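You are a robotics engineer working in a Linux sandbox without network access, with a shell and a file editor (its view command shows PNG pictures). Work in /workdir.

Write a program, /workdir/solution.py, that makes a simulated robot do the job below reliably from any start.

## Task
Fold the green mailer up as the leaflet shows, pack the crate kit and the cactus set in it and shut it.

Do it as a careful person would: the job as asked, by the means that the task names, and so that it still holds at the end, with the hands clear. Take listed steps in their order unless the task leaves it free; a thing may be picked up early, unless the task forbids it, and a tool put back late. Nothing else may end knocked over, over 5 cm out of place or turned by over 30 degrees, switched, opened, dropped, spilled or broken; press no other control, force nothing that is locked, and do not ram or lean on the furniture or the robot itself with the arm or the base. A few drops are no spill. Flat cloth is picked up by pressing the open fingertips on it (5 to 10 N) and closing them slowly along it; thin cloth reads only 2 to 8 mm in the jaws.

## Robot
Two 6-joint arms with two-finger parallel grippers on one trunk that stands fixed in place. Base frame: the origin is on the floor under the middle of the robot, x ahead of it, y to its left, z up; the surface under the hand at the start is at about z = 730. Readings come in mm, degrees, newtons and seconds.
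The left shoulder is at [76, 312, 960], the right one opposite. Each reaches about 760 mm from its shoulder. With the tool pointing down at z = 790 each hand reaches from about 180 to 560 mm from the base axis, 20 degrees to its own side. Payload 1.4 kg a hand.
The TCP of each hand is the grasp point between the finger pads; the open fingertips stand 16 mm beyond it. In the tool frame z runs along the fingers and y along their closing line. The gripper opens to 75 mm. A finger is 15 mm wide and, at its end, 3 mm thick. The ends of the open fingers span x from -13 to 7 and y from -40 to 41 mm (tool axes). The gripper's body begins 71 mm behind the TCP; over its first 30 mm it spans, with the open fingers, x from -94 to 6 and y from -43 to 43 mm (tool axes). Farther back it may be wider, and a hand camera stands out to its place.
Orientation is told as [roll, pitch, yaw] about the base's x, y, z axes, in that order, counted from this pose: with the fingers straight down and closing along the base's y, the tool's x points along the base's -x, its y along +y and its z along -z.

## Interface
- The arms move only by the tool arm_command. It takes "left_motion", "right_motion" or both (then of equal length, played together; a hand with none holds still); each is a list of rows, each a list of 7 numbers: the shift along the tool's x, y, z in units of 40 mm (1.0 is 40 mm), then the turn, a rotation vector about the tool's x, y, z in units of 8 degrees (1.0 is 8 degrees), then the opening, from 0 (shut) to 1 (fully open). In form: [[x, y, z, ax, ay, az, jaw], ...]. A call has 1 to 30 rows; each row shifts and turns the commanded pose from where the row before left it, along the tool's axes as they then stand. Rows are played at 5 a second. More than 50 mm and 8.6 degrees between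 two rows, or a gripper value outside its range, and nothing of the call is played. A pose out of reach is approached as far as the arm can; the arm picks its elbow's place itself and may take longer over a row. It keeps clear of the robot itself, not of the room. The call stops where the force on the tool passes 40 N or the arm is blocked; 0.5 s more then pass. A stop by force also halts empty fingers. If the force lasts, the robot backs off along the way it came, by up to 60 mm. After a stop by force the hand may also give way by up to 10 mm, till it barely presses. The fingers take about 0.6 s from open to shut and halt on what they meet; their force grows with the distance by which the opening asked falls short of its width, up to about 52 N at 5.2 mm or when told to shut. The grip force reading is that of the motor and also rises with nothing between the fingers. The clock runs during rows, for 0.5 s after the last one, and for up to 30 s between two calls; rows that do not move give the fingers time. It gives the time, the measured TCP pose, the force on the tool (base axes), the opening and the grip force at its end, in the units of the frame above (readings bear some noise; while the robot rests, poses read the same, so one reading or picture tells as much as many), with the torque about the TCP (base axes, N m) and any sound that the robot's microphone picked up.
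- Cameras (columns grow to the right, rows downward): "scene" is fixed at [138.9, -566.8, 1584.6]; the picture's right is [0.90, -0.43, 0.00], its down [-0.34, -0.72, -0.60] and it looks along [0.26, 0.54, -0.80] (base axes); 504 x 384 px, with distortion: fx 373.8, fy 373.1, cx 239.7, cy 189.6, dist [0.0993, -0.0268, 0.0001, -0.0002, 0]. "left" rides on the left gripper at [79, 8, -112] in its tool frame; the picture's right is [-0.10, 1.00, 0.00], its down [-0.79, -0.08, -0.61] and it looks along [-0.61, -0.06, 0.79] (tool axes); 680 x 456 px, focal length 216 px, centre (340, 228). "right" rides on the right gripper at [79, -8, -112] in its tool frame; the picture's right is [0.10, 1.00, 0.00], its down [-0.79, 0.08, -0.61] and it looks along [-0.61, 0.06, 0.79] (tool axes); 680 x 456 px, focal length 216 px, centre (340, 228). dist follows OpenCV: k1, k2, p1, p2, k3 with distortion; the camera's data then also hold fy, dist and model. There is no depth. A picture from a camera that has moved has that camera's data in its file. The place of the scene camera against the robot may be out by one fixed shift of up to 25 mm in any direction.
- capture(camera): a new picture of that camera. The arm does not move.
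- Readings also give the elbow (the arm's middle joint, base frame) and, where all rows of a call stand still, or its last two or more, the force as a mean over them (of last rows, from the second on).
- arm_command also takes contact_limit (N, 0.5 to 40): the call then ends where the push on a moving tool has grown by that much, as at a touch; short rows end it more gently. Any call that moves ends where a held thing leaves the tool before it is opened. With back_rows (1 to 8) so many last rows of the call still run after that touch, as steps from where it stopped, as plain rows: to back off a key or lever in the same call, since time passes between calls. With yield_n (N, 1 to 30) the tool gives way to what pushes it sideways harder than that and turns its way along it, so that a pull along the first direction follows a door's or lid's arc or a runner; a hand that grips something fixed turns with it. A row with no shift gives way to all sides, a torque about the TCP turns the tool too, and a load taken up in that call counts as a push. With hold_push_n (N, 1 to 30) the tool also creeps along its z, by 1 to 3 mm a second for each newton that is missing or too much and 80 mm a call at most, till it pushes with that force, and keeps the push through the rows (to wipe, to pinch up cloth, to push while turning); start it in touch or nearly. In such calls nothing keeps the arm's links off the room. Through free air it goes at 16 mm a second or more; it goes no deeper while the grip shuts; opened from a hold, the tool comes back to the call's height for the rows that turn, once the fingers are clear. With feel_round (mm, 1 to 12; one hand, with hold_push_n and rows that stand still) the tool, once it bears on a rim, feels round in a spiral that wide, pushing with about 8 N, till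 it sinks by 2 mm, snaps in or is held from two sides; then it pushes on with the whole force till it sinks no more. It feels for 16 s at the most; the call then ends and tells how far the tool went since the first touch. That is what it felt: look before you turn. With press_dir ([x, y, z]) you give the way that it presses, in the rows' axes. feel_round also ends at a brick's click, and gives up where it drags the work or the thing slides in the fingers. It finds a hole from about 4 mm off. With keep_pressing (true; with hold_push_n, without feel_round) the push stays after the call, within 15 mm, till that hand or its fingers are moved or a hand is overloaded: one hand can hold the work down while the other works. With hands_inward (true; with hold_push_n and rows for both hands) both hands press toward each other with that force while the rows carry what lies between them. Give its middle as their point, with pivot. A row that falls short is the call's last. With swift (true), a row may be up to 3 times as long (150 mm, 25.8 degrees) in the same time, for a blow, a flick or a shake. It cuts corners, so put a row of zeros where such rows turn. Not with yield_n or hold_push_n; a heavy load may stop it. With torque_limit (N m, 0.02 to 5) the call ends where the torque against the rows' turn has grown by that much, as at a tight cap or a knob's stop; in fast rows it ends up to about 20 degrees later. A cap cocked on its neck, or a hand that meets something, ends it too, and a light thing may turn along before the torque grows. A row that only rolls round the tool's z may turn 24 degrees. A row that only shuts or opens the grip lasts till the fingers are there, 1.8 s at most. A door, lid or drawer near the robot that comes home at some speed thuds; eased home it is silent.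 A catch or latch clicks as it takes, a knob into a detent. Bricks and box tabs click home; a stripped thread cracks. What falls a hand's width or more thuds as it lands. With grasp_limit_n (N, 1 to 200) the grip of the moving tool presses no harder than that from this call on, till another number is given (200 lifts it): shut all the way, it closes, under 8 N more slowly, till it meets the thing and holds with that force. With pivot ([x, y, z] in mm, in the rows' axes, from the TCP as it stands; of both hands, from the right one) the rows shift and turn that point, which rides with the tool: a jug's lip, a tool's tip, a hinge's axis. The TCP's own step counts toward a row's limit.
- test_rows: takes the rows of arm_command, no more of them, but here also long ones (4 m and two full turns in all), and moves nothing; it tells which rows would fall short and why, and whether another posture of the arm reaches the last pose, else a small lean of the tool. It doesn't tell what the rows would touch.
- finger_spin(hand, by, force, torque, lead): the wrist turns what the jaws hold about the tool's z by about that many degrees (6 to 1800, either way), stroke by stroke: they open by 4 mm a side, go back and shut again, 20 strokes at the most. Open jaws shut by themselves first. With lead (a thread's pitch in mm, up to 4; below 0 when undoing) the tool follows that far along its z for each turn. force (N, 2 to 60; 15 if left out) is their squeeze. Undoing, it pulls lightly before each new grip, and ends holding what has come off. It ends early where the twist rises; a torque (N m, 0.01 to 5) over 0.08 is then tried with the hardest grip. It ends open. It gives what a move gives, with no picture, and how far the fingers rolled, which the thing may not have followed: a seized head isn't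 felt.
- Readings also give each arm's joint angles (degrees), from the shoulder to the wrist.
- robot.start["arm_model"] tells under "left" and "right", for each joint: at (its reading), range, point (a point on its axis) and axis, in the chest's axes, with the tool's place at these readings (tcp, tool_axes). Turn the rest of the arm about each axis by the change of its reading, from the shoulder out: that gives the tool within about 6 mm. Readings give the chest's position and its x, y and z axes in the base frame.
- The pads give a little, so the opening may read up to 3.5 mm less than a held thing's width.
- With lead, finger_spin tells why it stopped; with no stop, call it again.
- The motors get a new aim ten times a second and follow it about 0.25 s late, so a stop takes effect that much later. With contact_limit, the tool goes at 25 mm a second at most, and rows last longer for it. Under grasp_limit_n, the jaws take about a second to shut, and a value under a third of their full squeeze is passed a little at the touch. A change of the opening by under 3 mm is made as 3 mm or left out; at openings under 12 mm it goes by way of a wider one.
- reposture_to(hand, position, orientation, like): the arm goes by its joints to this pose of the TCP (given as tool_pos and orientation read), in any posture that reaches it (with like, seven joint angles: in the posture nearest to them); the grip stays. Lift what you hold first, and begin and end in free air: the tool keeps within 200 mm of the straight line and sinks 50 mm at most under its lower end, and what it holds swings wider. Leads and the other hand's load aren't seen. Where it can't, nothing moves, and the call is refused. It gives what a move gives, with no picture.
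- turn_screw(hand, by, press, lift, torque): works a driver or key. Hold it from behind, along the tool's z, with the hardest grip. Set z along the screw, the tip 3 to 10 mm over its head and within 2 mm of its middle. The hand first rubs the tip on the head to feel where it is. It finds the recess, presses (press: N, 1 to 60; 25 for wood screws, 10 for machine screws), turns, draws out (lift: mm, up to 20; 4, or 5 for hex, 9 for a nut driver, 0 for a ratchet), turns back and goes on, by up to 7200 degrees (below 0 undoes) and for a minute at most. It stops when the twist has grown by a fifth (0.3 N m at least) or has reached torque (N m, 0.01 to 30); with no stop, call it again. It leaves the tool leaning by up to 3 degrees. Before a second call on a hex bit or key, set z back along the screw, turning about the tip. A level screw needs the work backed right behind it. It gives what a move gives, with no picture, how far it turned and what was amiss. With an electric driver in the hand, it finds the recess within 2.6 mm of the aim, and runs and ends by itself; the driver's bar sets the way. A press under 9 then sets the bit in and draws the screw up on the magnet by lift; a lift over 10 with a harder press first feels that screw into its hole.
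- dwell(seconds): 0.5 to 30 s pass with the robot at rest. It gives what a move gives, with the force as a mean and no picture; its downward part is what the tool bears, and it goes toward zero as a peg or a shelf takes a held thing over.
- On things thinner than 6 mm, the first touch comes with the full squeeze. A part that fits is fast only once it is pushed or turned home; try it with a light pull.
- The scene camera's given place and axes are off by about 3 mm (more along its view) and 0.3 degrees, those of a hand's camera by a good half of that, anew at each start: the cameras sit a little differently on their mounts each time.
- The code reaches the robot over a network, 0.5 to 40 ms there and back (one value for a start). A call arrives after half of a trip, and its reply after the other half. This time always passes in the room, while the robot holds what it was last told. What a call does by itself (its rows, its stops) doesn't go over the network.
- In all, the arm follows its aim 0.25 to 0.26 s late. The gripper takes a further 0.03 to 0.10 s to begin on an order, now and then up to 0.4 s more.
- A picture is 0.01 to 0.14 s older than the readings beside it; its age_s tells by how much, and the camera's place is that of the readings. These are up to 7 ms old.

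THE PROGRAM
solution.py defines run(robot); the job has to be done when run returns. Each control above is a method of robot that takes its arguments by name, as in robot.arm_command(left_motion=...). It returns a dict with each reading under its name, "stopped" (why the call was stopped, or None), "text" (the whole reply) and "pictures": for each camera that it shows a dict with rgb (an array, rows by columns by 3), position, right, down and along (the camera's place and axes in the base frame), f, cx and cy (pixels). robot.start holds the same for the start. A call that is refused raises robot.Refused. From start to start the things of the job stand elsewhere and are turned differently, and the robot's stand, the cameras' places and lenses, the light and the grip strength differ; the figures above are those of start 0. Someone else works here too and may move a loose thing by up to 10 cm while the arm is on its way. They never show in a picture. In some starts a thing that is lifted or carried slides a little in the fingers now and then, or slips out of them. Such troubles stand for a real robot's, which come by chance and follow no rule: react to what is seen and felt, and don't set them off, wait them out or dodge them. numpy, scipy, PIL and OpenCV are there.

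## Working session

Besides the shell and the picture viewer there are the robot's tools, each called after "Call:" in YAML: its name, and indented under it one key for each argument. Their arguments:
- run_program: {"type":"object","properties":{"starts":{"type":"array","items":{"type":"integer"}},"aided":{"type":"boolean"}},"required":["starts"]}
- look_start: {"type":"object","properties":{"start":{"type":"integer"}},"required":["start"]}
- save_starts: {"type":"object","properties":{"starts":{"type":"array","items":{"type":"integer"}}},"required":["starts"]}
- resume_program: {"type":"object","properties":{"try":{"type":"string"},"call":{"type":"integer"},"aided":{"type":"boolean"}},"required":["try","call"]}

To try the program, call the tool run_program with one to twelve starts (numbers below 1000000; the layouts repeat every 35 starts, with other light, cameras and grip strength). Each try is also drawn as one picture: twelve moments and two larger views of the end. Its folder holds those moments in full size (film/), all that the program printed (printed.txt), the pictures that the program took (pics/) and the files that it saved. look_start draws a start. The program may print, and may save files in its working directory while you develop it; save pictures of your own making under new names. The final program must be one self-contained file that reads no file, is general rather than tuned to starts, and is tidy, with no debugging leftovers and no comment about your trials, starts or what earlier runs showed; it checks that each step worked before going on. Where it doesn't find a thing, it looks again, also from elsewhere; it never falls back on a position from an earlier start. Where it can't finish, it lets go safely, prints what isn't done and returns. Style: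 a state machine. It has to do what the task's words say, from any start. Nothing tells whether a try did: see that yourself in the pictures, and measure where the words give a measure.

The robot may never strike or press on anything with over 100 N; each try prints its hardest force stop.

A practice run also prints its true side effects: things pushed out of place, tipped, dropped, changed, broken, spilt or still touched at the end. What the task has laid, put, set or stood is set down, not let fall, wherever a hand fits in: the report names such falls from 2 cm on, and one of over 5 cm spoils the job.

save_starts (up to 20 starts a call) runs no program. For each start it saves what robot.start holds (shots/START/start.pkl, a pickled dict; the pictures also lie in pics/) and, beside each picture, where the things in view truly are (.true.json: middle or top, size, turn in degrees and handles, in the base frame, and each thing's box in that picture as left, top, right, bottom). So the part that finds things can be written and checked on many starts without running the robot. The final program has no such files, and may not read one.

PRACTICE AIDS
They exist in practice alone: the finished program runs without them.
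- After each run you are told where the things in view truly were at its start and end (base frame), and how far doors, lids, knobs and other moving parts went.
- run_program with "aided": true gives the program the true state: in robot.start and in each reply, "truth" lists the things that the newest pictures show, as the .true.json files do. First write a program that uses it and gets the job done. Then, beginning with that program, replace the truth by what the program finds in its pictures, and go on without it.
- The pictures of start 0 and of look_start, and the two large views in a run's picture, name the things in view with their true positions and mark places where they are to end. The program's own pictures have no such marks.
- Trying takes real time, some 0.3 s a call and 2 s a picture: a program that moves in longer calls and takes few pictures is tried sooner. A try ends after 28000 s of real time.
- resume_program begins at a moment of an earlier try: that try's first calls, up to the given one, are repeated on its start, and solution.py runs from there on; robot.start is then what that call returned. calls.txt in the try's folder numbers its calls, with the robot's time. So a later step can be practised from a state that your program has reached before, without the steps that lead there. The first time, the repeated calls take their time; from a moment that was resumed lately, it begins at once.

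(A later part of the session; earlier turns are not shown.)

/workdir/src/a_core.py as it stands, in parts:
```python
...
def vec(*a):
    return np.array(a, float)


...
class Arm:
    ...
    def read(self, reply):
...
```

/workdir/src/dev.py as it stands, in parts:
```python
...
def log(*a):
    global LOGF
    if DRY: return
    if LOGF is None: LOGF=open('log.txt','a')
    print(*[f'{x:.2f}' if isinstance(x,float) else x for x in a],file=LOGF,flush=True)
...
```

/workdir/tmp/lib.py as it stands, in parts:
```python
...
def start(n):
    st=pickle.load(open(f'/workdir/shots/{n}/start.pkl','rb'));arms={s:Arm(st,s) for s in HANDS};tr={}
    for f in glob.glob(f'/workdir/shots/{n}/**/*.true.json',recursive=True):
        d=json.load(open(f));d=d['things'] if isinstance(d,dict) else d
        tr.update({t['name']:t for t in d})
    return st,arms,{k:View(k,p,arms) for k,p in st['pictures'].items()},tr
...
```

View /workdir/start0/pics/000_scene.png

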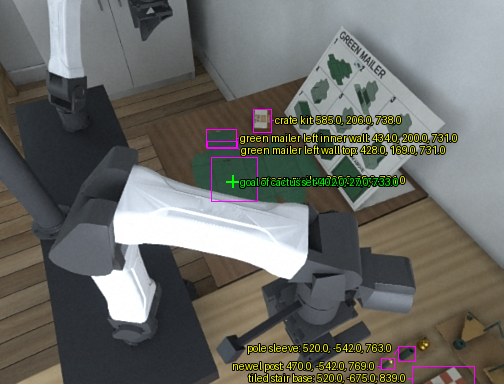

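```bash
cd /workdir && cat src/dry_dev.py; python3 - <<'E'
import sys
exec(open('/workdir/tmp/lib.py').read())
for n in range(35):
    try: st,arms,v,tr=start(n)
    except Exception as e: print(n,'none');continue
    f=lambda k:(np.round(tr[k]['centre'][:2]).astype(int).tolist(),round(tr[k]['yaw'])) if k in tr else None
    print(n,f('green mailer'),f('crate kit'),f('cactus set'),[ (k,np.round(t['centre']).astype(int).tolist()) for k,t in tr.items() if 'mailer' not in k and k not in('crate kit','cactus set') and 'centre' in t])
E
```

```text
def hand_spheres(gap,sg):
    o=[]
    for t in np.linspace(0,1,6):
        for s in(-1,1):
            for k in(0,.5,1): o.append([-(78*t-2)*k*(t>0),s*(gap/2*(1-t)+(10+gap*.25)*t+2),12-78*t,4+7*t])
    for a in np.linspace(-79,-9,4):
        for b in np.linspace(-28,28,4): o.append([a,b,-86,16])
    for z in np.linspace(-110,-150,3): o.append([-44,0,z,33])
    for t in np.linspace(0,1,8): o.append([82*t-44*(1-t),8*sg*t,-116*t-125*(1-t),8 if t<1 else 16])
    return np.array(o)
def bodies(a,q,j):
    t=np.linspace(0,1,7)[:,None];cap=lambda a,b,r:np.c_[a+(b-a)*t,np.full(7,r)]
    p,R,Q,A=a.chain(q);rad=unit(Q[4]-Q[5]-A[5]*((Q[4]-Q[5])@A[5]));ax=A[4]*np.sign(A[4]@rad);T=lambda *v:p+R@vec(*v)
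    P=np.vstack([cap(Q[2],Q[3],38),cap(Q[3],Q[3],55),cap(Q[4]-ax*24,Q[4]+ax*21,38),cap(Q[5]-R[:,2]*6,Q[5]-R[:,2]*40,35),cap(T(-44,0,-100),T(-44,0,-130),35),cap(T(-57,0,-86),T(-20,0,-86),41),cap(T(-44,0,-140),T(85,8*a.sign,-125),20)])
    p,R=a.fk(q+a.cal[:6]);h=hand_spheres(j*75,a.sign);return P,np.c_[h[:,:3]@R.T+p,h[:,3]]
GRID=np.mgrid[-208:209:6,-104:254:6].reshape(2,-1).T+.1
GR={n:np.c_[GRID[p.holds(GRID)],np.full(p.holds(GRID).sum(),1.5)] for n,p in PANELS.items()}
def cloud(box):
    f=box.frames();return np.vstack([GR[n]@f[n][0].T+f[n][1] for n in PANELS]),sum([[n]*len(GR[n]) for n in PANELS],[])
def clear(rig,cl):
    B=[bodies(a,a.q,a.jaw) for a in rig.arm.values()];P=[b[0] for b in B];S=[b[1] for b in B]
    D=lambda X:np.linalg.norm(X[0][:,None,:3]-X[1][None,:,:3],axis=2)-X[0][:,3:]-X[1][:,3]
    d=D(P);d[28:,28:]=99
    X=np.vstack([s[12:] for s in S]+[p[:28] for p in P]);e=np.linalg.norm(X[:,None,:3]-cl[0],axis=2)-X[:,3:]
    k=np.unravel_index(e.argmin(),e.shape);Y=np.vstack(S+[p[14:] for p in P])
    plank=(np.linalg.norm(np.maximum(np.c_[Y[:,0]-150,np.abs(Y[:,2]-835)-15],0),axis=1)-Y[:,3]).min()
    return [d.min(),D(S).min(),min((s[36:,2]-s[36:,3]).min() for s in S)-730,min(a.margin(a.q) for a in rig.arm.values()),plank,e.min()],cl[1][k[1]]+'/'+('L','R','arm','arm')[k[0]//(len(S[0])-12)]+str(k[0]%(len(S[0])-12)+12)
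def dry_move(self,left=(),right=(),free=False,**o):
    import traceback
    plans={s:self.plan(self.arm[s],w) for s,w in zip(HANDS,(left,right)) if w};m=[];nm=[];cl=cloud(JOB.box)
    for k in range(max(len(p) for p in plans.values())):
        for s,p in plans.items():
            if k<len(p): a=self.arm[s];a.row(*p[k]);a.q=a.q_aim;a.gap=max(6,a.jaw*75 or JOB.__dict__[s].gap)
        c,n=clear(self,cl);m.append(c);nm.append(n)
    m=np.array(m);n=nm[m[:,5].argmin()];m=m.min(0)
    bad=[f'{k} {x:.0f}' for k,x,l in zip(('arms','hands','table','joint','plank',n),m,(25,10,5,4,10,3)) if x<l]
    if bad: print('  tight',bad,[f'{f.name}:{f.line[:40]}' for f in traceback.extract_stack()[1:-1] if f.name not in('go','move','run')][-2:])
0 ([398, 28], -102) ([585, 206], -118) ([526, -179], -158) [('stair tread', [368, -662, 772]), ('newel post', [470, -542, 769]), ('glazed roof panel', [118, -560, 738]), ('pole sleeve', [520, -542, 763]), ('tiled stair base', [520, -675, 839])]
1 ([361, -5], -125) ([568, 200], -90) ([481, -277], 135) []
2 ([443, 26], -115) ([622, 243], 77) ([684, -174], -35) [('glazed roof panel', [218, -560, 738]), ('stair tread', [468, -662, 772]), ('newel post', [570, -542, 769]), ('pole sleeve', [620, -542, 763])]
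3 ([449, -58], -84) ([608, 138], 19) ([638, -236], 127) [('stair tread', [418, -762, 772]), ('glazed roof panel', [168, -660, 738])]
4 ([452, -44], -61) ([653, 164], 130) ([657, -172], 145) []
5 ([412, -54], -120) ([555, 184], -76) ([547, -283], 68) [('stair tread', [668, -664, 772]), ('newel post', [470, -642, 769]), ('glazed roof panel', [118, -660, 738]), ('pole sleeve', [520, -642, 763]), ('tiled stair base', [520, -775, 839])]
6 ([443, -99], -96) ([440, 183], -35) ([578, -343], -81) [('glazed roof panel', [168, -660, 738]), ('stair tread', [418, -762, 772]), ('newel post', [520, -642, 769]), ('pole sleeve', [570, -642, 763])]
7 ([442, 100], -95) ([583, 282], 94) ([508, -162], -85) [('stair tread', [718, -564, 772]), ('newel post', [520, -542, 769]), ('pole sleeve', [570, -542, 763]), ('tiled stair base', [570, -675, 839])]
8 ([391, -53], -84) ([632, 112], -25) ([614, -187], -83) []
9 ([449, -135], -58) ([593, 117], -174) ([641, -234], -157) []
10 ([444, -80], -71) ([647, 142], -100) ([683, -336], -42) [('stair tread', [468, -812, 772]), ('glazed roof panel', [218, -710, 738]), ('newel post', [570, -692, 769]), ('pole sleeve', [620, -692, 763])]
11 ([293, 33], -122) ([509, 171], 69) ([426, -194], 145) [('stair tread', [221, -662, 772]), ('newel post', [420, -542, 769]), ('pole sleeve', [470, -542, 763]), ('glazed roof panel', [68, -560, 738]), ('tiled stair base', [470, -675, 839])]
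12 ([406, 101], -117) ([637, 270], -64) ([568, -182], 94) [('stair tread', [418, -570, 772]), ('glazed roof panel', [168, -560, 738])]
13 ([400, -78], 134) ([519, 83], -59) ([518, -307], 137) [('stair tread', [318, -762, 772]), ('newel post', [420, -642, 769]), ('glazed roof panel', [68, -660, 738]), ('pole sleeve', [470, -642, 763])]
14 ([493, -40], 68) ([666, 205], -74) ([659, -141], 91) [('stair tread', [371, -712, 772]), ('glazed roof panel', [218, -610, 738])]
15 ([427, 21], -83) ([537, 230], -137) ([555, -182], -70) [('stair tread', [418, -662, 772]), ('newel post', [520, -542, 769]), ('glazed roof panel', [168, -560, 738]), ('pole sleeve', [570, -542, 763])]
16 ([411, 11], -76) ([570, 222], -178) ([568, -193], -172) [('stair tread', [368, -662, 772]), ('glazed roof panel', [118, -560, 738]), ('pole sleeve', [520, -542, 763]), ('tiled stair base', [520, -675, 839])]
17 ([341, -25], -77) ([565, 171], 52) ([531, -179], -28) [('stair tread', [668, -664, 772]), ('tiled stair base', [520, -775, 839])]
18 ([440, 29], -99) ([577, 248], 100) ([637, -172], 64) [('stair tread', [468, -662, 772]), ('glazed roof panel', [218, -560, 738]), ('newel post', [570, -542, 769]), ('pole sleeve', [620, -542, 763]), ('tiled stair base', [620, -675, 839])]
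19 ([299, -12], -99) ([488, 153], -3) ([467, -278], 51) []
20 ([442, 99], -106) ([644, 243], 33) ([553, -125], -32) [('stair tread', [468, -662, 772]), ('glazed roof panel', [218, -560, 738]), ('newel post', [570, -542, 769]), ('pole sleeve', [620, -542, 763])]
21 ([418, 107], -109) ([601, 269], -19) ([461, -168], -22) [('stair tread', [418, -662, 772]), ('newel post', [520, -542, 769]), ('pole sleeve', [570, -542, 763])]
22 ([345, -1], -64) ([581, 203], -126) ([460, -235], -122) [('stair tread', [368, -712, 772]), ('glazed roof panel', [118, -610, 738]), ('newel post', [470, -592, 769]), ('pole sleeve', [520, -592, 763]), ('tiled stair base', [520, -725, 839])]
23 ([424, -139], -90) ([615, 75], -151) ([581, -321], -12) []
24 ([364, -79], -121) ([576, 78], 38) ([508, -313], -12) [('stair tread', [368, -762, 772]), ('glazed roof panel', [118, -660, 738]), ('pole sleeve', [520, -642, 763]), ('tiled stair base', [520, -775, 839])]
25 ([423, 25], -101) ([629, 183], 130) ([503, -256], 67) [('stair tread', [418, -762, 772]), ('glazed roof panel', [168, -660, 738]), ('pole sleeve', [570, -642, 763]), ('tiled stair base', [570, -775, 839])]
26 ([336, -109], -97) ([513, 135], -6) ([548, -271], 165) [('stair tread', [368, -812, 772]), ('newel post', [470, -692, 769]), ('glazed roof panel', [118, -710, 738]), ('pole sleeve', [520, -692, 763]), ('tiled stair base', [520, -825, 839])]
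27 ([484, -73], -99) ([679, 102], -72) ([666, -272], 115) [('glazed roof panel', [218, -660, 738]), ('stair tread', [371, -762, 772])]
28 ([347, -73], -106) ([595, 110], 3) ([608, -281], -20) [('stair tread', [668, -664, 772]), ('newel post', [470, -642, 769]), ('glazed roof panel', [118, -660, 738]), ('pole sleeve', [520, -642, 763]), ('tiled stair base', [520, -775, 839])]
29 ([391, 10], -104) ([567, 199], 80) ([598, -213], 21) [('stair tread', [418, -712, 772]), ('newel post', [520, -592, 769]), ('glazed roof panel', [168, -610, 738]), ('pole sleeve', [570, -592, 763]), ('tiled stair base', [570, -725, 839])]
30 ([325, 86], -118) ([525, 231], -117) ([413, -152], 164) [('newel post', [420, -542, 769]), ('stair tread', [618, -564, 772]), ('tiled stair base', [470, -675, 839])]
31 ([473, 62], -75) ([626, 297], 90) ([695, -102], 46) [('stair tread', [468, -612, 772]), ('glazed roof panel', [218, -510, 738]), ('newel post', [570, -492, 769]), ('pole sleeve', [620, -492, 763]), ('tiled stair base', [620, -625, 839])]
32 ([409, -1], -105) ([604, 239], -54) ([657, -204], -27) [('stair tread', [418, -662, 772]), ('glazed roof panel', [168, -560, 738]), ('newel post', [520, -542, 769]), ('pole sleeve', [570, -542, 763])]
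33 ([395, -97], -110) ([612, 54], 92) ([549, -311], 84) [('stair tread', [418, -812, 772]), ('glazed roof panel', [168, -710, 738]), ('newel post', [520, -692, 769]), ('pole sleeve', [570, -692, 763]), ('tiled stair base', [570, -825, 839])]
34 ([372, 53], -61) ([451, 270], -177) ([582, -120], -104) [('stair tread', [368, -620, 772])]
```

```bash
cd /workdir && for d in 142 144 149 150 154 158 167 172; do echo "== $d"; awk '/^CK s13/,/^CK s15/' runs/082_start$d/log.txt | grep -v "^CK r\|seen lrs" | cut -c1-170 | awk 'NR<=26'; done
```

```text
== 142
CK s13 pack the crate kit call 327 t 726 00:43 cpu 48
329 pack crat [0.85, 0.71] [614.8 238.5  76.6] [622.0, 243.0, 738.0] 77.00
331 pack crat [0.85, 0.71] [619.6 238.9  76.6] [622.0, 243.0, 738.0] 77.00
334 on top l:(244,205,1) e(1,-14,-19) F(0,4,6) g22 ::  |412,-1,-90
334 pulled l:(244,205,1) e(1,-14,-19) F(0,4,6) g22 ::  |412,-1,-90
337 pack crat [0.85, 0.71] [663.6 265.5  77.4] [671.0, 270.0, 738.0] 78.00
339 pack crat [0.86, 0.72] [667.3 265.3  77.3] [671.0, 270.0, 738.0] 78.00
341 on top l:(269,264,17) e(0,-3,-3) F(-1,4,8) g23 ::  |412,-1,-90
   # 342 ['stopped in row 17 (left hand): the force on the tool passed its limit at 40 N (the readings are from after the stop); the commanded pose is now the me']
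MISHAP a move was cut short: stopped in row 17 (left hand): the force on the tool passed its limit at 40 N (the readings are from after the stop); the comman ['stow', 'ta
356 pack crat [0.86, 0.72] [574.8 260.3  79.6] [581.0, 263.0, 738.0] 80.00
358 pack crat [0.85, 0.7] [578.7 260.1  79.4] [581.0, 263.0, 738.0] 80.00
363 on top l:(264,177,16) e(-0,-1,-4) F(0,-4,7) g22 ::  |412,-1,-90
364 pulled l:(252,120,15) e(2,8,-2) F(0,4,5) g22 :: F=89 |412,-1,-90
367 pack crat [0.81, 0.67] [531.1 249.5  79.9] [533.0, 253.0, 738.0] 80.00
372 gripped l:(254,124,8) e(2,-1,-1) F(-1,-0,1) g51 ::  |412,-1,-90
375 seen l 0.40 [407.3  -2.8 -90. ] lid~3 Rt~84 Ri~96 ::  |412,-1,-90
MISHAP the mailer is not in sight ['stow', 'put_in']
390 pack crat [0.86, 0.72] [529.  248.3  79.6] [535.0, 251.0, 738.0] 80.00
392 pack crat [0.81, 0.67] [532.6 247.   79.9] [535.0, 251.0, 738.0] 80.00
394 gripped l:(256,93,6) e(0,-1,-1) F(-0,1,2) g51 ::  |419,4,-95
397 seen l 0.43 [414.3   1.6 -95.7] lid~3 Rt~84 Ri~96 ::  |419,4,-95
MISHAP the mailer is not in sight ['stow', 'put_in']
412 pack crat [0.86, 0.72] [530.9 248.5  79.4] [537.0, 251.0, 738.0] 80.00
414 pack crat [0.81, 0.68] [534.4 246.9  79.4] [537.0, 251.0, 738.0] 80.00
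416 gripped l:(256,93,5) e(-0,-2,-2) F(0,-2,0) g51 ::  |419,4,-95
== 144
CK s13 pack the crate kit call 340 t 761 00:45 cpu 51
342 pack crat [0.85, 0.73] [646.8 159.3 128.7] [653.0, 164.0, 738.0] 130.00
344 pack crat [0.85, 0.73] [648.6 159.2 129. ] [653.0, 164.0, 738.0] 130.00
346 on top l:(158,263,16) e(-1,-4,-5) F(-1,2,9) g22 :: F=89 |394,1,-88
347 pulled l:(165,132,17) e(2,0,-2) F(-0,3,5) g22 ::  |394,1,-88
350 pack crat [0.83, 0.7] [539.9 166.3 133.8] [542.0, 170.0, 738.0] 134.00
353 gripped l:(169,151,5) e(1,-2,-3) F(1,-1,1) g51 ::  |394,1,-88
356 seen l 0.43 [390.4  -3.5 -89.3] lid~11 ::  |394,1,-88
MISHAP the mailer is not in sight ['stow', 'put_in']
371 seen l 0.81 [ 423.6    5.3 -120.2]  ::  |428,10,-119
376 took l:(10,-35,42) e(-4,14,12) F(3,-3,6) g0 :: lid=36 Lw=-1 |312,-44,-139 tilt 12
MISHAP the fingers missed the front wall ['recentre', 'take_wall', 'check_grip']
MISHAP the mailer is not in sight ['survey', 'look_around']
MISHAP the mailer is not in sight ['survey', 'look_around']
MISHAP the mailer is not in sight ['survey', 'look_around']
GAVE UP pack the crate kit
CK s14 pack the cactus set call 424 t 892 00:49 cpu 68
426 seen l 0.45 [ 423.6    5.3 -120.2] lid~11 ::  |318,-45,-134 tilt 41
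428 took l:(15,-50,29) e(1,-1,-1) F(0,-0,1) g0 ::  |318,-45,-133 tilt 41
MISHAP the fingers missed the front wall ['recentre', 'take_wall', 'check_grip']
MISHAP the mailer is not in sight ['survey', 'look_around']
MISHAP the mailer is not in sight ['survey', 'look_around']
MISHAP the mailer is not in sight ['survey', 'look_around']
MISHAP the mailer is not in sight ['survey', 'look_around']
GAVE UP pack the cactus set
CK s15 fold the tuck call 489 t 989 00:52 cpu 82
== 149
CK s13 pack the crate kit call 378 t 832 00:48 cpu 60
380 pack crat [0.84, 0.74] [564.3 159.7 191.6] [579.0, 167.0, 738.0] -167.00
382 pack crat [0.83, 0.68] [565.2 156.5 191.4] [579.0, 167.0, 738.0] -167.00
384 gripped l:(162,143,5) e(-0,-2,-2) F(-0,2,3) g51 ::  |429,1,-89
387 seen l 0.41 [419.   -4.9 -90.4] lid~4 Rt~84 Rw~0 ::  |429,1,-89
MISHAP the mailer is not in sight ['stow', 'put_in']
MISHAP the left hand cannot reach [542. 162. 820.] ['recentre', 'hover']
MISHAP the left hand cannot reach [542. 162. 820.] ['recentre', 'hover']
MISHAP the left hand cannot reach [542. 162. 820.] ['recentre', 'hover']
MISHAP the left hand cannot reach [542. 162. 820.] ['recentre', 'hover']
GAVE UP pack the crate kit
CK s14 pack the cactus set call 417 t 882 00:49 cpu 68
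MISHAP the left hand cannot reach [542. 162. 820.] ['recentre', 'hover']
MISHAP the left hand cannot reach [542. 161. 820.] ['recentre', 'hover']
MISHAP the left hand cannot reach [542. 162. 820.] ['recentre', 'hover']
MISHAP the left hand cannot reach [542. 161. 820.] ['recentre', 'hover']
MISHAP the left hand cannot reach [542. 161. 820.] ['recentre', 'hover']
GAVE UP pack the cactus set
CK s15 fold the tuck call 439 t 891 00:50 cpu 70
== 150
CK s13 pack the crate kit call 318 t 704 00:43 cpu 48
320 pack crat [0.8, 0.78] [613.6 171.   81.9] [647.0, 142.0, 738.0] -100.00
322 pack crat [0.74, 0.72] [641.8 165.4  82.2] [647.0, 142.0, 738.0] -100.00
MISHAP the left hand cannot reach [648. 166. 769.] ['stow', 'take', 'pull_near']
336 pack crat [0.77, 0.77] [624.6 169.  261. ] [647.0, 142.0, 738.0] -100.00
338 pack crat [0.83, 0.75] [628.7 167.9 262.2] [647.0, 142.0, 738.0] -100.00
343 on top l:(184,220,13) e(0,-5,-7) F(-1,4,8) g23 ::  |414,-28,-92
344 pulled l:(184,91,0) e(7,-19,-19) F(-1,4,1) g23 ::  |414,-28,-92
347 pack crat [0.22, 0.16] [501.8 169.6 262.2] [627.0, 144.0, 738.0] -99.00
349 pack crat [0.78, 0.77] [598.4 171.8  83. ] [627.0, 144.0, 738.0] -99.00
351 pack crat [0.59, 0.47] [598.4 171.8  83. ] [627.0, 144.0, 738.0] -99.00
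353 pack crat [0.64, 0.6] [598.4 171.8  83. ] [627.0, 144.0, 738.0] -99.00
355 pack crat [0.84, 0.76] [606.6 170.3 263.3] [627.0, 144.0, 738.0] -99.00
357 pack crat [0.83, 0.75] [613.3 168.6 263. ] [627.0, 144.0, 738.0] -99.00
362 on top l:(186,201,10) e(1,-8,-9) F(-1,4,9) g23 ::  |414,-28,-92
362 pulled l:(186,201,10) e(1,-8,-9) F(-1,4,9) g23 ::  |414,-28,-92
MISHAP the left hand cannot reach [611. 171. 850.] ['stow', 'take', 'seek']
377 pack crat [0.78, 0.78] [599.  171.9  77.2] [631.0, 143.0, 738.0] -104.00
379 pack crat [0.58, 0.44] [599.  171.9  77.2] [631.0, 143.0, 738.0] -104.00
381 pack crat [0.63, 0.63] [599.  171.9  77.2] [631.0, 143.0, 738.0] -104.00
383 pack crat [0.83, 0.76] [611.9 169.2 258.6] [631.0, 143.0, 738.0] -104.00
385 pack crat [0.79, 0.74] [629.6 163.1 258.1] [631.0, 143.0, 738.0] -104.00
MISHAP the left hand cannot reach [636. 163. 769.] ['stow', 'take', 'pull_near']
399 pack crat [0.78, 0.78] [598.6 171.8  77.6] [631.0, 143.0, 738.0] -104.00
401 pack crat [0.59, 0.47] [598.6 171.8  77.6] [631.0, 143.0, 738.0] -104.00
403 pack crat [0.65, 0.58] [598.6 171.8  77.6] [631.0, 143.0, 738.0] -104.00
== 154
CK s13 pack the crate kit call 472 t 1099 00:51 cpu 94
474 pack crat [0.82, 0.74] [663.9 181.9 103.2] [666.0, 205.0, 738.0] -74.00
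476 pack crat [0.83, 0.81] [678.2 184.2 283.6] [666.0, 205.0, 738.0] -74.00
MISHAP the left hand cannot reach [684. 185. 770.] ['stow', 'take', 'pull_near']
490 pack crat [0.82, 0.74] [663.8 182.8 103.1] [666.0, 205.0, 738.0] -74.00
492 pack crat [0.82, 0.82] [680.9 182.9 283.8] [666.0, 205.0, 738.0] -74.00
MISHAP the left hand cannot reach [687. 183. 770.] ['stow', 'take', 'pull_near']
506 pack crat [0.82, 0.75] [663.4 182.7 103.6] [666.0, 205.0, 738.0] -74.00
508 pack crat [0.82, 0.81] [677.6 184.2 283.6] [666.0, 205.0, 738.0] -74.00
MISHAP the left hand cannot reach [684. 185. 770.] ['stow', 'take', 'pull_near']
522 pack crat [0.82, 0.74] [664.  182.7 103.1] [666.0, 205.0, 738.0] -74.00
524 pack crat [0.83, 0.81] [677.8 184.7 283.4] [666.0, 205.0, 738.0] -74.00
MISHAP the left hand cannot reach [684. 185. 770.] ['stow', 'take', 'pull_near']
538 pack crat [0.82, 0.74] [664.5 182.  103.3] [666.0, 205.0, 738.0] -74.00
540 pack crat [0.83, 0.81] [677.8 183.4 283.6] [666.0, 205.0, 738.0] -74.00
MISHAP the left hand cannot reach [684. 184. 770.] ['stow', 'take', 'pull_near']
GAVE UP pack the crate kit
CK s14 pack the cactus set call 549 t 1190 00:53 cpu 103
551 pack cact [0.85, 0.52] [ 661.1 -166.8   90.4] [659.0, -141.0, 738.0] 91.00
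553 pack cact [0.83, 0.51] [ 665.1 -164.    90.8] [659.0, -141.0, 738.0] 91.00
MISHAP the right hand cannot reach [ 671. -164.  770.] ['stow', 'take', 'pull_near']
567 pack cact [0.85, 0.52] [ 661.1 -166.    90.7] [659.0, -141.0, 738.0] 91.00
569 pack cact [0.82, 0.51] [ 666.  -163.9   88.2] [659.0, -141.0, 738.0] 91.00
MISHAP the right hand cannot reach [ 672. -164.  770.] ['stow', 'take', 'pull_near']
583 pack cact [0.85, 0.52] [ 659.3 -166.8   90.3] [659.0, -141.0, 738.0] 91.00
585 pack cact [0.83, 0.51] [ 665.3 -165.1   90.6] [659.0, -141.0, 738.0] 91.00
== 158
CK s13 pack the crate kit call 316 t 711 00:42 cpu 48
318 seen r 0.88 [424.3 -10.3 -88.9] Rt~84 :: F=89 |421,-13,-89
320 took r:(14,-48,30) e(-1,2,1) F(0,-1,-0) g2 :: lid=0 |426,-14,-89 tilt 2
330 pack crat [0.83, 0.69] [574.2 253.3  99.7] [577.0, 248.0, 738.0] 100.00
332 pack crat [0.77, 0.7] [579.8 252.6 100. ] [577.0, 248.0, 738.0] 100.00
336 gripped l:(253,175,6) e(-1,-1,-2) F(-1,1,1) g51 ::  |401,-4,-90
339 seen l 0.45 [406.2  -2.8 -89.6] lid~2 Rt~84 ::  |401,-4,-90
MISHAP the mailer is not in sight ['stow', 'put_in']
354 seen l 0.81 [ 433.3   11.1 -109.3] Rt~84 ::  |430,9,-109
356 took l:(16,-50,29) e(1,-1,-1) F(-1,-0,0) g2 ::  |431,9,-109 tilt 2
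366 pack crat [0.83, 0.69] [577.4 255.3  99.6] [579.0, 250.0, 738.0] 100.00
368 pack crat [0.77, 0.7] [581.3 255.  100.2] [579.0, 250.0, 738.0] 100.00
370 gripped l:(266,162,3) e(1,-4,-4) F(-0,-3,1) g51 ::  |399,-4,-93
373 seen l 0.43 [404.1  -2.2 -92.5] lid~2 Rt~84 ::  |399,-4,-93
MISHAP the mailer is not in sight ['stow', 'put_in']
388 seen l 0.81 [ 428.2   10.3 -109.8] Rt~84 ::  |424,7,-110
392 took l:(15,-49,29) e(1,1,-0) F(-1,2,-1) g2 ::  |426,6,-110 tilt 2
401 pack crat [0.83, 0.69] [577.  254.3 100.7] [580.0, 250.0, 738.0] 100.00
403 pack crat [0.77, 0.7] [582.5 254.  100.1] [580.0, 250.0, 738.0] 100.00
408 gripped l:(252,180,1) e(0,-2,-8) F(-0,1,-0) g51 ::  |399,-2,-89
411 seen l 0.43 [404.5  -0.5 -89.3] lid~2 Rt~84 Ri~96 ::  |399,-2,-89
MISHAP the mailer is not in sight ['stow', 'put_in']
426 seen l 0.80 [ 435.6   15.1 -111.5] Rt~84 Ri~96 ::  |432,13,-112
429 took l:(15,-50,28) e(1,-1,-2) F(1,-1,0) g2 ::  |433,13,-112 tilt 1
438 pack crat [0.83, 0.69] [579.  252.9  98.9] [581.0, 248.0, 738.0] 100.00
440 pack crat [0.76, 0.7] [583.6 253.  100.3] [581.0, 248.0, 738.0] 100.00
== 167
CK s13 pack the crate kit call 317 t 719 00:43 cpu 55
319 pack crat [0.6, 0.52] [665.4  95.7 286.1] [679.0, 102.0, 738.0] -72.00
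321 pack crat [0.84, 0.8] [665.9  96.6 286.4] [679.0, 102.0, 738.0] -72.00
323 pack crat [0.84, 0.78] [666.3  94.3 286.3] [679.0, 102.0, 738.0] -72.00
MISHAP the left hand cannot reach [672.  92. 770.] ['stow', 'take', 'pull_near']
337 pack crat [0.6, 0.5] [666.3  94.3 286.3] [679.0, 102.0, 738.0] -72.00
339 pack crat [0.84, 0.8] [665.1  96.3 286.1] [679.0, 102.0, 738.0] -72.00
341 pack crat [0.85, 0.78] [667.   94.3 286.2] [679.0, 102.0, 738.0] -72.00
MISHAP the left hand cannot reach [672.  92. 770.] ['stow', 'take', 'pull_near']
355 pack crat [0.6, 0.51] [667.   94.3 286.2] [679.0, 102.0, 738.0] -72.00
357 pack crat [0.85, 0.8] [665.   96.3 285.9] [679.0, 102.0, 738.0] -72.00
359 pack crat [0.84, 0.79] [667.3  94.  286.2] [679.0, 102.0, 738.0] -72.00
MISHAP the left hand cannot reach [673.  92. 770.] ['stow', 'take', 'pull_near']
373 pack crat [0.6, 0.51] [667.3  94.  286.2] [679.0, 102.0, 738.0] -72.00
375 pack crat [0.85, 0.8] [665.5  96.  286.1] [679.0, 102.0, 738.0] -72.00
377 pack crat [0.85, 0.78] [666.8  94.7 286.1] [679.0, 102.0, 738.0] -72.00
MISHAP the left hand cannot reach [672.  92. 770.] ['stow', 'take', 'pull_near']
391 pack crat [0.6, 0.52] [666.8  94.7 286.1] [679.0, 102.0, 738.0] -72.00
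393 pack crat [0.85, 0.8] [666.2  95.6 286.2] [679.0, 102.0, 738.0] -72.00
395 pack crat [0.84, 0.78] [666.6  94.4 286.2] [679.0, 102.0, 738.0] -72.00
MISHAP the left hand cannot reach [672.  92. 770.] ['stow', 'take', 'pull_near']
GAVE UP pack the crate kit
CK s14 pack the cactus set call 404 t 818 00:45 cpu 66
406 pack cact [0.88, 0.57] [ 647.8 -284.9  115. ] [666.0, -272.0, 738.0] 115.00
408 pack cact [0.84, 0.51] [ 649.6 -287.   115. ] [666.0, -272.0, 738.0] 115.00
413 on top r:(272,254,17) e(-1,-5,-6) F(-0,-5,6) g22 ::  |412,-5,-89
== 172
CK s13 pack the crate kit call 314 t 707 00:43 cpu 52
316 pack crat [0.84, 0.83] [596.5 238.2 125.7] [604.0, 239.0, 738.0] -54.00
318 pack crat [0.83, 0.68] [609.2 245.2 306.8] [604.0, 239.0, 738.0] -54.00
323 gripped l:(257,213,4) e(0,-1,-3) F(1,-0,0) g51 ::  |388,-17,-90
326 seen l 0.42 [398.1 -13.  -89.5] lid~1 Rt~84 Ri~96 ::  |388,-17,-90
MISHAP the mailer is not in sight ['stow', 'put_in']
341 seen l 0.79 [ 438.     2.  -115.5] Rt~84 ::  |428,0,-116
346 took l:(13,-50,31) e(-0,1,2) F(-1,1,1) g2 :: F=89 |428,0,-116 tilt 1
357 pack crat [0.84, 0.83] [597.3 236.1 125.9] [604.0, 237.0, 738.0] -54.00
359 pack crat [0.83, 0.69] [608.9 243.1 306.7] [604.0, 237.0, 738.0] -54.00
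361 gripped l:(239,206,4) e(-0,-1,-3) F(0,-2,0) g51 ::  |393,0,-90
364 seen l 0.41 [403.5   3.  -89.8] lid~1 Rt~84 Ri~96 ::  |393,0,-90
MISHAP the mailer is not in sight ['stow', 'put_in']
379 seen l 0.77 [ 444.5   18.7 -117.2] Rt~84 ::  |434,17,-118
384 took l:(14,-52,29) e(1,-1,0) F(0,0,1) g2 ::  |432,17,-118 tilt 1
394 pack crat [0.84, 0.82] [596.7 235.  127. ] [603.0, 236.0, 738.0] -54.00
396 pack crat [0.83, 0.69] [608.1 242.  307.6] [603.0, 236.0, 738.0] -54.00
398 gripped l:(237,206,7) e(0,-1,-1) F(0,-3,-0) g51 ::  |392,1,-90
401 seen l 0.44 [402.7   4.1 -89.8] lid~1 Rt~84 Ri~96 ::  |392,1,-90
MISHAP the mailer is not in sight ['stow', 'put_in']
416 seen l 0.78 [ 443.4   19.7 -117.2] Rt~84 ::  |433,18,-118
418 took l:(15,-50,27) e(1,-2,-3) F(1,-2,0) g2 ::  |431,18,-118 tilt 1
430 pack crat [0.84, 0.84] [604.6 238.4 307.5] [602.0, 233.0, 738.0] -53.00
432 pack crat [0.82, 0.69] [607.6 239.3 307.5] [602.0, 233.0, 738.0] -53.00
434 gripped l:(238,204,2) e(0,-3,-5) F(0,2,1) g51 ::  |389,-1,-90
437 seen l 0.39 [399.9   2.1 -90.1] lid~1 Rt~84 Ri~96 ::  |389,-1,-90
```

```bash
cd /workdir && grep -h "short by" runs/08*/log.txt runs/07*/log.txt | cut -c1-260 | head -12; grep -n -B6 -A8 "short by" runs/082_start149/log.txt | cut -c1-220 | head -60; grep -n "short" runs/082_start149/calls.txt | cut -c1-400 | head
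```

```text
   # 122 ["left hand out of reach, approached as far as the arm can: row 1 (row 1: the arm can't take that pose from this posture; short by 0.0 mm and 4.0 degree"]
   # 121 ["left hand out of reach, approached as far as the arm can: row 4 (row 4: the arm would meet the robot's body; short by 5.0 mm and 2.0 degrees)"]
   # 19 ["left hand out of reach, approached as far as the arm can: row 14 (row 14: the arm would meet the robot's body; short by 8.0 mm and 0.0 degrees)"]
EXC Trouble("a move was cut short: row 14 (row 14: the arm would meet the robot's body; short by 8.0 mm and 0.0 degrees)") ['work:action()', 'find:self.calibrate()', 'calibrate:hand.go(Way(spot + 30 * EZ, R, joints=True), Way(s']
   # 164 ["left hand out of reach, approached as far as the arm can: row 22 (row 22: the arm would meet the robot's body; short by 8.0 mm and 0.0 degrees)"]
MISHAP a move was cut short: row 22 (row 22: the arm would meet the robot's body; short by 8.0 mm and 0.0 degrees) ['fold_back', 'raise_back', 'press']
   # 165 ["left hand out of reach, approached as far as the arm can: row 1 (row 1: the arm would meet the robot's body; short by 7.0 mm and 1.0 degrees)"]
   # 166 ["left hand out of reach, approached as far as the arm can: row 1 (row 1: the arm would meet the robot's body; short by 20.0 mm and 1.0 degrees)"]
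   # 167 ["left hand out of reach, approached as far as the arm can: row 1 (row 1: the arm would meet the robot's body; short by 21.0 mm and 1.0 degrees)"]
   # 168 ["left hand out of reach, approached as far as the arm can: row 1 (row 1: the arm would meet the robot's body; short by 20.0 mm and 1.0 degrees)"]
CK r170 RETRY a move was cut short: row 22 (row 22: the arm would meet the robot's body; short by 8.0 mm and 0.0 degrees) call 170 t 343 21:24 cpu 22
   # 131 ["right hand out of reach, approached as far as the arm can: row 5 (row 5: the arm would meet the robot's body; short by 11.0 mm and 2.0 degrees)"]
30-103 aim 156.50
31-104 held r:(61,-16,30) e(1,-7,6) F(0,-3,5) g74 l:(25,23,-1) e(2,-2,-5) F(-1,1,22) g75 :: F=140 Lfe=-12 Rfe=-12 |382,4,-88
32-112 seen lrs 0.91 [370.8  -1.5 -89.3] F~82 :: Lfe=-1 Rfe=-1 |382,4,-88
33-CK s4 fold the back wall call 112 t 224 00:19 cpu 18
34-117 took l:(27,-52,29) e(2,1,-0) F(-1,-1,-1) g2 :: F=82 |385,4,-88
35-121 handed r:(66,162,61) e(4,7,3) F(0,-1,-0) g3 l:(16,-64,32) e(-8,-3,4) F(1,-5,6) g2 :: F=76 lid=2 Lo=3 Rw=11 |389,-6,-87 tilt 12
36:   # 122 ["left hand out of reach, approached as far as the arm can: row 1 (row 1: the arm can't take that pose from this posture; short by 0.0 mm and 4.0 degree"]
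37-122 released r:(63,158,62) e(1,2,3) F(-0,0,-0) g2 l:(14,-65,33) e(-5,-73,-17) F(-0,-0,0) g12 :: B=4 lid=6 Lt=3 Ro=-6 Rw=5 |383,-4,-87 tilt 10
38-   # 124 ['stopped in row 5 (left hand): the force on the tool passed its limit at 42 N (the readings are from after the stop); the commanded pose is now the mea']
39-MISHAP a move was cut short: stopped in row 5 (left hand): the force on the tool passed its limit at 42 N (the readings are from after the stop); the command ['fold_back', 'raise_back']
40-CK r141 RETRY a move was cut short: stopped in row 5 (left hand): the force on the tool passed its limit at 42 N (the readings are from after the stop); the commanded pose is now the measured one call 141 t 277 00:22 
41-144 seen lrs 0.85 [363.2 -47.8 -95.3] F~74 B~-1 lid~1 :: Lt=0 Ro=0 |375,-42,-94
42-148 took l:(26,-56,28) e(1,-0,-1) F(0,1,1) g2 :: F=74 B=-0 lid=0 Lo=0 |377,-42,-94
43-152 handed r:(68,165,61) e(6,9,4) F(2,4,-1) g2 l:(34,-64,25) e(10,1,-0) F(3,-4,5) g2 :: F=71 Lo=3 Rfe=-4 Rw=13 |391,18,-85 tilt 15
44-154 released r:(62,159,61) e(-0,3,3) F(-1,0,-0) g2 l:(20,7,49) e(-0,-1,-1) F(-0,-0,1) g74 :: F=75 lid=2 Rfe=-1 Rw=10 |383,21,-85 tilt 12
```

```bash
cd /workdir && for d in 142 150 153 154 158 167 172; do echo "== $d"; awk '/^CK s15/,0' runs/082_start$d/log.txt | grep -v "^CK r\|N -\?[0-9.]* [lr]:" | cut -c1-150 | awk '/^CK s18/{p=1} p||/seen lrs|MISHAP|^CK/' | head -${N:-26}; done
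```

```text
== 142
CK s15 fold the tuck call 528 t 1026 00:51 cpu 86
556 seen lrs 0.91 [413.6   1.2 -95.9] lid~6 tuck~46 Rt~84 Ri~96 ::  |419,3,-95
CK s16 fold the right wing call 556 t 1072 00:53 cpu 88
592 seen lrs 0.87 [411.7   2.3 -94.3] lid~2 Rt~84 Ri~96 Rw~98 :: Lt=85 Rw=96 |418,4,-94
CK s17 fold the left wing call 592 t 1142 00:55 cpu 90
627 seen lrs 0.87 [406.2  -1.  -95.6] lid~3 Lw~92 Rt~84 Ri~96 :: Lw=92 Rt=75 |413,1,-95
CK s18 shut the lid call 627 t 1211 00:57 cpu 92
629 seen r 0.86 [406.5  -0.2 -95.6] lid~2 tuck~41 Rt~84 Ri~96 ::  |413,1,-95
631 bent r:(0,-15,117) e(0,-2,2) F(0,-0,6) g39 :: lid=21 tuck=119 |413,1,-95
632 36 r:(-0,-22,104) e(0,0,2) F(-1,2,5) g39 :: lid=30 tuck=124 |413,1,-95
633 46 r:(0,-30,90) e(0,-2,1) F(-1,1,5) g39 :: lid=42 |413,1,-95
634 55 r:(0,-33,76) e(0,-2,-0) F(-0,-1,4) g39 :: lid=52 |413,1,-95
635 64 r:(-0,-33,64) e(-0,-0,-1) F(1,-2,4) g39 :: lid=62 |415,2,-95
636 opened r:(1,3,84) e(1,8,0) F(-0,2,3) g66 :: tuck=106 |414,0,-95
639 home r:(4,-9,63) e(3,1,1) F(1,1,5) g66 :: lid=89 tuck=91 |409,-3,-96
646 seen lrs 0.83 [403.8  -5.  -95.7] lid~86 tuck~84 Rt~84 Ri~96 Rw~90 ::  |409,-2,-95
CK end END call 646 t 1271 00:58 cpu 95
== 150
CK s15 fold the tuck call 504 t 953 00:49 cpu 76
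536 seen lrs 0.92 [408.  -16.4 -90.8] lid~5 tuck~48 Rt~84 Ri~96 :: tuck=52 Lw=2 |412,-31,-93
CK s16 fold the right wing call 536 t 1003 00:51 cpu 79
572 seen lrs 0.88 [402.8 -10.9 -88.2] lid~3 Rt~84 Ri~96 Rw~94 :: Rw=92 |408,-26,-91
CK s17 fold the left wing call 572 t 1073 00:53 cpu 81
610 seen lrs 0.88 [401.3  -8.2 -88.5] lid~3 Lw~92 Rt~84 Ri~96 :: Lw=92 Rt=76 |407,-22,-91
CK s18 shut the lid call 610 t 1142 00:55 cpu 84
612 seen r 0.80 [400.5  -7.  -88.5] lid~3 tuck~41 Rt~84 Ri~96 ::  |407,-22,-91
615 bent r:(1,-11,119) e(1,-1,3) F(2,-1,5) g37 :: lid=20 tuck=120 |408,-21,-91
616 36 r:(0,-19,105) e(1,1,2) F(-0,1,4) g38 :: lid=28 tuck=127 |407,-21,-91
617 46 r:(0,-26,92) e(0,0,1) F(1,1,4) g38 :: lid=38 |407,-21,-91
618 55 r:(-0,-30,79) e(-0,-0,1) F(-1,2,2) g38 :: lid=49 tuck=129 |407,-21,-91
619 64 r:(-0,-32,66) e(-0,-0,-0) F(0,-1,5) g38 :: lid=60 |407,-21,-91
620 opened r:(0,4,83) e(-0,7,-2) F(-1,3,3) g66 :: lid=62 tuck=106 |408,-21,-91
623 home r:(2,-10,65) e(2,-0,2) F(-0,-0,5) g66 :: lid=86 tuck=93 |400,-23,-91
630 seen lrs 0.88 [396.6 -11.3 -88.3] lid~87 tuck~80 Rt~84 Ri~96 :: lid=88 tuck=92 |401,-23,-91
CK end END call 630 t 1203 00:57 cpu 86
== 153
CK s15 fold the tuck call 606 t 1253 00:57 cpu 118
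620 seen lrs 0.85 [403.8   1.9 -90.4]  ::  |409,13,-88
648 seen lrs 0.89 [405.1   1.4 -90. ] lid~6 tuck~46 ::  |411,12,-88
CK s16 fold the right wing call 648 t 1323 00:59 cpu 120
683 seen lrs 0.87 [400.6   0.9 -89.2] lid~3 Rw~95 :: Lt=83 Rw=94 |407,11,-88
CK s17 fold the left wing call 683 t 1390 01:01 cpu 123
719 seen lrs 0.87 [399.9   3.7 -89.7] lid~2 Lw~90 Rt~84 :: Lw=92 Rt=80 |406,14,-88
CK s18 shut the lid call 719 t 1459 01:04 cpu 125
721 seen r 0.87 [397.8   4.1 -89.4] lid~2 tuck~41 Rt~84 ::  |406,14,-88
723 bent r:(3,-25,111) e(3,-12,-5) F(1,-1,4) g39 :: lid=44 tuck=86 |418,15,-87
725 36 r:(5,-32,94) e(5,-11,-9) F(-1,1,1) g39 :: lid=59 tuck=71 |424,14,-87
727 46 r:(4,-29,88) e(4,-2,-2) F(-0,0,-0) g39 :: lid=63 tuck=68 |434,12,-87
729 55 r:(-2,-28,81) e(-2,2,3) F(-1,0,0) g39 :: lid=65 |441,16,-89
730 64 r:(-3,-32,67) e(-2,1,1) F(1,-0,3) g39 :: lid=72 |442,16,-89
731 opened r:(2,1,84) e(1,6,-1) F(-1,3,1) g66 :: lid=74 tuck=52 |436,12,-89
735 home r:(1,-6,67) e(0,4,5) F(4,-1,6) g66 :: lid=86 tuck=43 |432,12,-90
742 seen lrs 0.93 [419.1  -1.6 -92.8] lid~57 tuck~40 Rt~84 ::  |426,11,-91
744 seen r 0.69 [419.7   1.9 -92.4] lid~56 tuck~121 Rt~84 :: F=91 lid=53 |426,11,-91
746 bent r:(6,-42,59) e(6,-9,-11) F(1,-1,8) g41 :: lid=67 |446,79,-108
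748 36 r:(6,-42,60) e(5,-9,-10) F(2,-1,5) g41 ::  |446,79,-108
750 46 r:(6,-38,62) e(6,-5,-7) F(2,-1,0) g41 :: lid=64 |447,80,-108
751 55 r:(1,-33,68) e(1,0,-2) F(2,-1,0) g41 :: lid=58 |447,80,-108
753 64 r:(-3,-30,68) e(-2,3,4) F(-0,-0,2) g41 :: lid=54 |448,81,-109
754 opened r:(4,-3,80) e(4,1,-4) F(-1,2,-1) g66 :: lid=60 |442,81,-112
756 home r:(2,-8,65) e(2,1,2) F(0,-0,4) g66 :: lid=81 |442,81,-113
763 seen lrs 0.93 [ 437.4   69.9 -114.5] lid~57 tuck~42 Rt~84 :: lid=53 |442,84,-114
== 154
CK s15 fold the tuck call 626 t 1279 00:55 cpu 110
656 seen lrs 0.82 [422.7 -10.9 -88.5] lid~7 tuck~127 Rt~84 Ri~96 :: lid=4 tuck=50 |413,2,-87
CK s16 fold the right wing call 656 t 1327 00:57 cpu 112
691 seen lrs 0.79 [421.4  -7.3 -87.5] lid~7 tuck~127 Rt~84 Ri~96 Rw~94 :: Lt=86 Rw=94 |411,5,-86
CK s17 fold the left wing call 691 t 1395 00:59 cpu 115
728 seen lrs 0.79 [420.7  -4.8 -87.9] lid~6 tuck~127 Lw~91 Rt~84 Ri~96 :: Lw=93 |409,9,-86
CK s18 shut the lid call 728 t 1464 01:01 cpu 117
730 seen r 0.85 [419.   -4.5 -87.9] lid~6 tuck~40 Rt~84 Ri~96 ::  |409,9,-86
732 bent r:(1,-15,117) e(1,-3,1) F(0,1,5) g38 :: lid=25 tuck=116 |413,9,-86
733 36 r:(1,-22,106) e(2,-2,3) F(-0,2,6) g39 :: lid=34 tuck=118 |413,9,-86
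734 46 r:(2,-30,90) e(2,-3,-1) F(-0,2,4) g39 :: lid=45 tuck=120 |413,9,-86
735 55 r:(-1,-30,77) e(-0,-0,-2) F(-0,0,4) g39 :: lid=55 |416,12,-86
736 64 r:(-0,-32,64) e(-0,-0,-2) F(0,-1,5) g39 :: lid=64 |417,12,-86
737 opened r:(2,4,85) e(2,7,0) F(-2,3,3) g67 :: tuck=106 |416,10,-85
740 home r:(2,-8,63) e(2,1,-0) F(0,1,4) g67 :: lid=89 tuck=91 |410,10,-86
747 seen lrs 0.84 [421.9  -5.9 -87.8] lid~86 tuck~77 Rt~84 Ri~96 :: lid=92 tuck=88 |410,9,-86
CK end END call 747 t 1523 01:02 cpu 119
== 158
CK s15 fold the tuck call 526 t 1081 00:52 cpu 86
541 seen lrs 0.94 [407.2  -2.7 -90. ] Rt~84 Ri~96 ::  |401,-4,-90
569 seen lrs 0.94 [405.8  -3.5 -89.8] lid~4 tuck~49 Rt~84 Ri~96 ::  |401,-5,-90
CK s16 fold the right wing call 569 t 1149 00:54 cpu 90
605 seen lrs 0.92 [402.4  -2.2 -87.7] lid~2 Rt~84 Ri~96 Rw~96 :: Lt=82 Rw=94 |398,-4,-88
CK s17 fold the left wing call 605 t 1220 00:56 cpu 92
640 seen lrs 0.91 [401.1  -0.5 -87.5] lid~2 Lw~93 Rt~84 Ri~96 :: Lw=94 Rt=77 |397,-2,-88
CK s18 shut the lid call 640 t 1288 00:58 cpu 94
642 seen r 0.82 [400.4   1.3 -87.6] lid~2 tuck~44 Rt~84 Ri~96 ::  |397,-2,-88
644 bent r:(-0,-12,117) e(-1,0,2) F(0,-1,4) g37 :: lid=19 tuck=124 |398,-2,-88
645 36 r:(-1,-17,104) e(-1,4,2) F(-1,3,4) g38 :: lid=25 tuck=131 |397,-2,-88
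646 46 r:(-1,-25,91) e(-1,2,2) F(-1,1,3) g38 :: lid=36 |397,-2,-88
647 55 r:(-1,-30,80) e(-1,1,3) F(0,1,4) g38 :: lid=45 |397,-2,-88
648 64 r:(-1,-33,66) e(-1,-0,1) F(1,-1,6) g38 :: lid=58 |397,-2,-88
649 opened r:(-0,2,83) e(-0,7,-1) F(-1,2,3) g67 :: lid=61 tuck=106 |397,-2,-88
653 home r:(4,-12,60) e(3,-2,-1) F(2,-1,7) g66 :: lid=92 tuck=88 |389,-7,-88
660 seen lrs 0.88 [395.1  -4.2 -87.3] lid~86 tuck~82 Lw~90 Rt~84 Ri~96 Rw~90 ::  |392,-6,-88
CK end END call 660 t 1349 00:59 cpu 97
== 167
CK s15 fold the tuck call 508 t 944 00:48 cpu 78
536 seen lrs 0.90 [400.9 -14.8 -89.2] lid~6 tuck~50 :: lid=2 tuck=51 Lw=1 |411,-8,-88
CK s16 fold the right wing call 536 t 991 00:50 cpu 80
571 seen lrs 0.92 [397.1 -11.9 -88.1] lid~4 tuck~50 Rw~93 :: Lt=83 Rw=92 |408,-6,-87
CK s17 fold the left wing call 571 t 1059 00:52 cpu 83
606 seen lrs 0.92 [389.7 -15.6 -89.4] lid~3 tuck~50 Lw~90 Rt~84 :: Lw=92 |401,-10,-88
CK s18 shut the lid call 606 t 1129 00:54 cpu 85
608 seen r 0.88 [393.  -13.2 -89.3] lid~3 tuck~44 Rt~84 ::  |401,-10,-88
610 bent r:(0,-21,117) e(1,-10,-1) F(-0,-1,6) g37 :: lid=34 tuck=109 |406,-9,-88
612 36 r:(0,-29,104) e(0,-9,-0) F(0,0,6) g38 :: lid=43 |406,-9,-88
613 46 r:(-1,-25,87) e(-1,1,-3) F(-3,3,2) g38 :: lid=55 |417,-9,-89
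614 55 r:(0,-29,76) e(0,1,-2) F(0,0,2) g38 :: lid=63 |418,-12,-88
615 64 r:(1,-31,66) e(1,1,-1) F(-1,1,3) g38 :: lid=69 tuck=104 |419,-13,-88
616 opened r:(8,-0,79) e(7,4,-5) F(-1,3,1) g66 :: lid=75 tuck=101 |413,-17,-89
620 home r:(4,-7,63) e(3,2,0) F(3,1,7) g66 :: lid=92 tuck=88 |409,-15,-89
627 seen lrs 0.83 [400.8 -20.2 -89.8] lid~87 tuck~80 Rt~84 ::  |412,-14,-89
CK end END call 627 t 1190 00:55 cpu 88
== 172
CK s15 fold the tuck call 509 t 1010 00:52 cpu 107
MISHAP the left hand cannot reach [ 507. -164.  820.] ['recentre', 'hover']
514 seen lrs 0.51 [522.9   7.1  79. ] lid~-2 tuck~121 ::  |473,17,-102 tilt 90
CK s16 fold the right wing call 514 t 1012 00:52 cpu 132
MISHAP the left hand cannot reach [ 499. -167.  820.] ['recentre', 'hover']
519 seen lrs 0.51 [522.7   7.5  79. ] lid~-3 Rw~118 ::  |473,17,-102 tilt 90
CK s17 fold the left wing call 519 t 1038 00:53 cpu 157
MISHAP the left hand cannot reach [ 499. -166.  820.] ['recentre', 'hover']
524 seen lrs 0.55 [523.5   8.6  79. ] lid~-4 Lw~31 ::  |473,17,-102 tilt 90
MISHAP the left hand cannot reach [ 500. -165.  820.] ['recentre', 'hover']
529 seen lrs 0.56 [523.5   8.5  79. ] lid~-5 Lw~30 ::  |473,17,-102 tilt 90
MISHAP the left hand cannot reach [ 500. -165.  820.] ['recentre', 'hover']
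534 seen lrs 0.56 [523.5   8.2  79. ] lid~-4 Lw~30 ::  |473,17,-102 tilt 90
MISHAP the left hand cannot reach [ 500. -166.  820.] ['recentre', 'hover']
```

```bash
cd /workdir && python3 - <<'E'
import glob,re
exec(open('/workdir/tmp/lib.py').read())
for d in sorted(glob.glob('runs/08[2]_*')+glob.glob('runs/07[3-8]_*')):
    try: L=open(d+'/log.txt').read()
    except: continue
    m=re.findall(r'stayed \[(.*?)\] \[(.*?)\] ([\d.]+) ([\d.]+)',L)
    c=re.findall(r'calibrated .*?\] \[(.*?)\]',L)
    if not m: continue
    n=int(d.split('start')[1])%35
    t=start(n)[3]['green mailer'];tr=vec(*t['centre'][:2],t['yaw'])
    f=lambda s:np.array(s.split(),float)-tr
    print(d[5:],f(m[0][0]),m[0][2],'cal',f(c[0]),f(c[2] if len(c)>2 else c[-1]))
E
```

```text
082_start142 [11.3  7.8 -0.2] 0.99 cal [-3.9  4.  -0.1] [-7.4 -2.8 -0.8]
082_start144 [ 5.3  9.4 -0.1] 0.99 cal [-4.9 -5.7 -0.8] [-4.3 -4.6 -0.7]
082_start149 [-12.5  -0.1  -0.4] 0.99 cal [-5.2  3.9 -0.2] [-16.3  -7.4  -1.5]
082_start150 [ 9.4 13.5  0.3] 0.99 cal [-25.4  -3.9  -0.8] [-5.9 13.7  2.1]
082_start151 [-2.1 10.1  0.5] 0.91 cal [-9.1 -2.1  0.6] [-7.2 -0.4  0.9]
082_start153 [ 5.6 -9.2 -0.2] 0.98 cal [-2.9 -2.4 -0.9] [-11.2 -12.1  -2. ]
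082_start154 [13.6 44.5  6.6] 0.38 cal [ 8.2 -8.3 -0.9] [  8.8 -17.3  -2.5]
082_start158 [-9.2  6.8  0.4] 0.99 cal [0.6 5.1 0.7] [0.2 3.  0.6]
082_start160 [13.  -5.  -0.4] 1.00 cal [20.1 -3.7 -0.8] [17.6 -2.9 -1. ]
082_start167 [-5.5 12.9 -0.3] 1.00 cal [1.7 8.3 0.6] [-12.1  -7.1  -1.4]
082_start171 [ 3.  15.5  0.1] 0.80 cal [ 2.7  6.6 -0.2] [-0.9 -1.3 -1. ]
082_start172 [2.8 4.3 0.4] 1.00 cal [ -1.2 -10.2  -0.5] [8.3 2.2 1.1]
```

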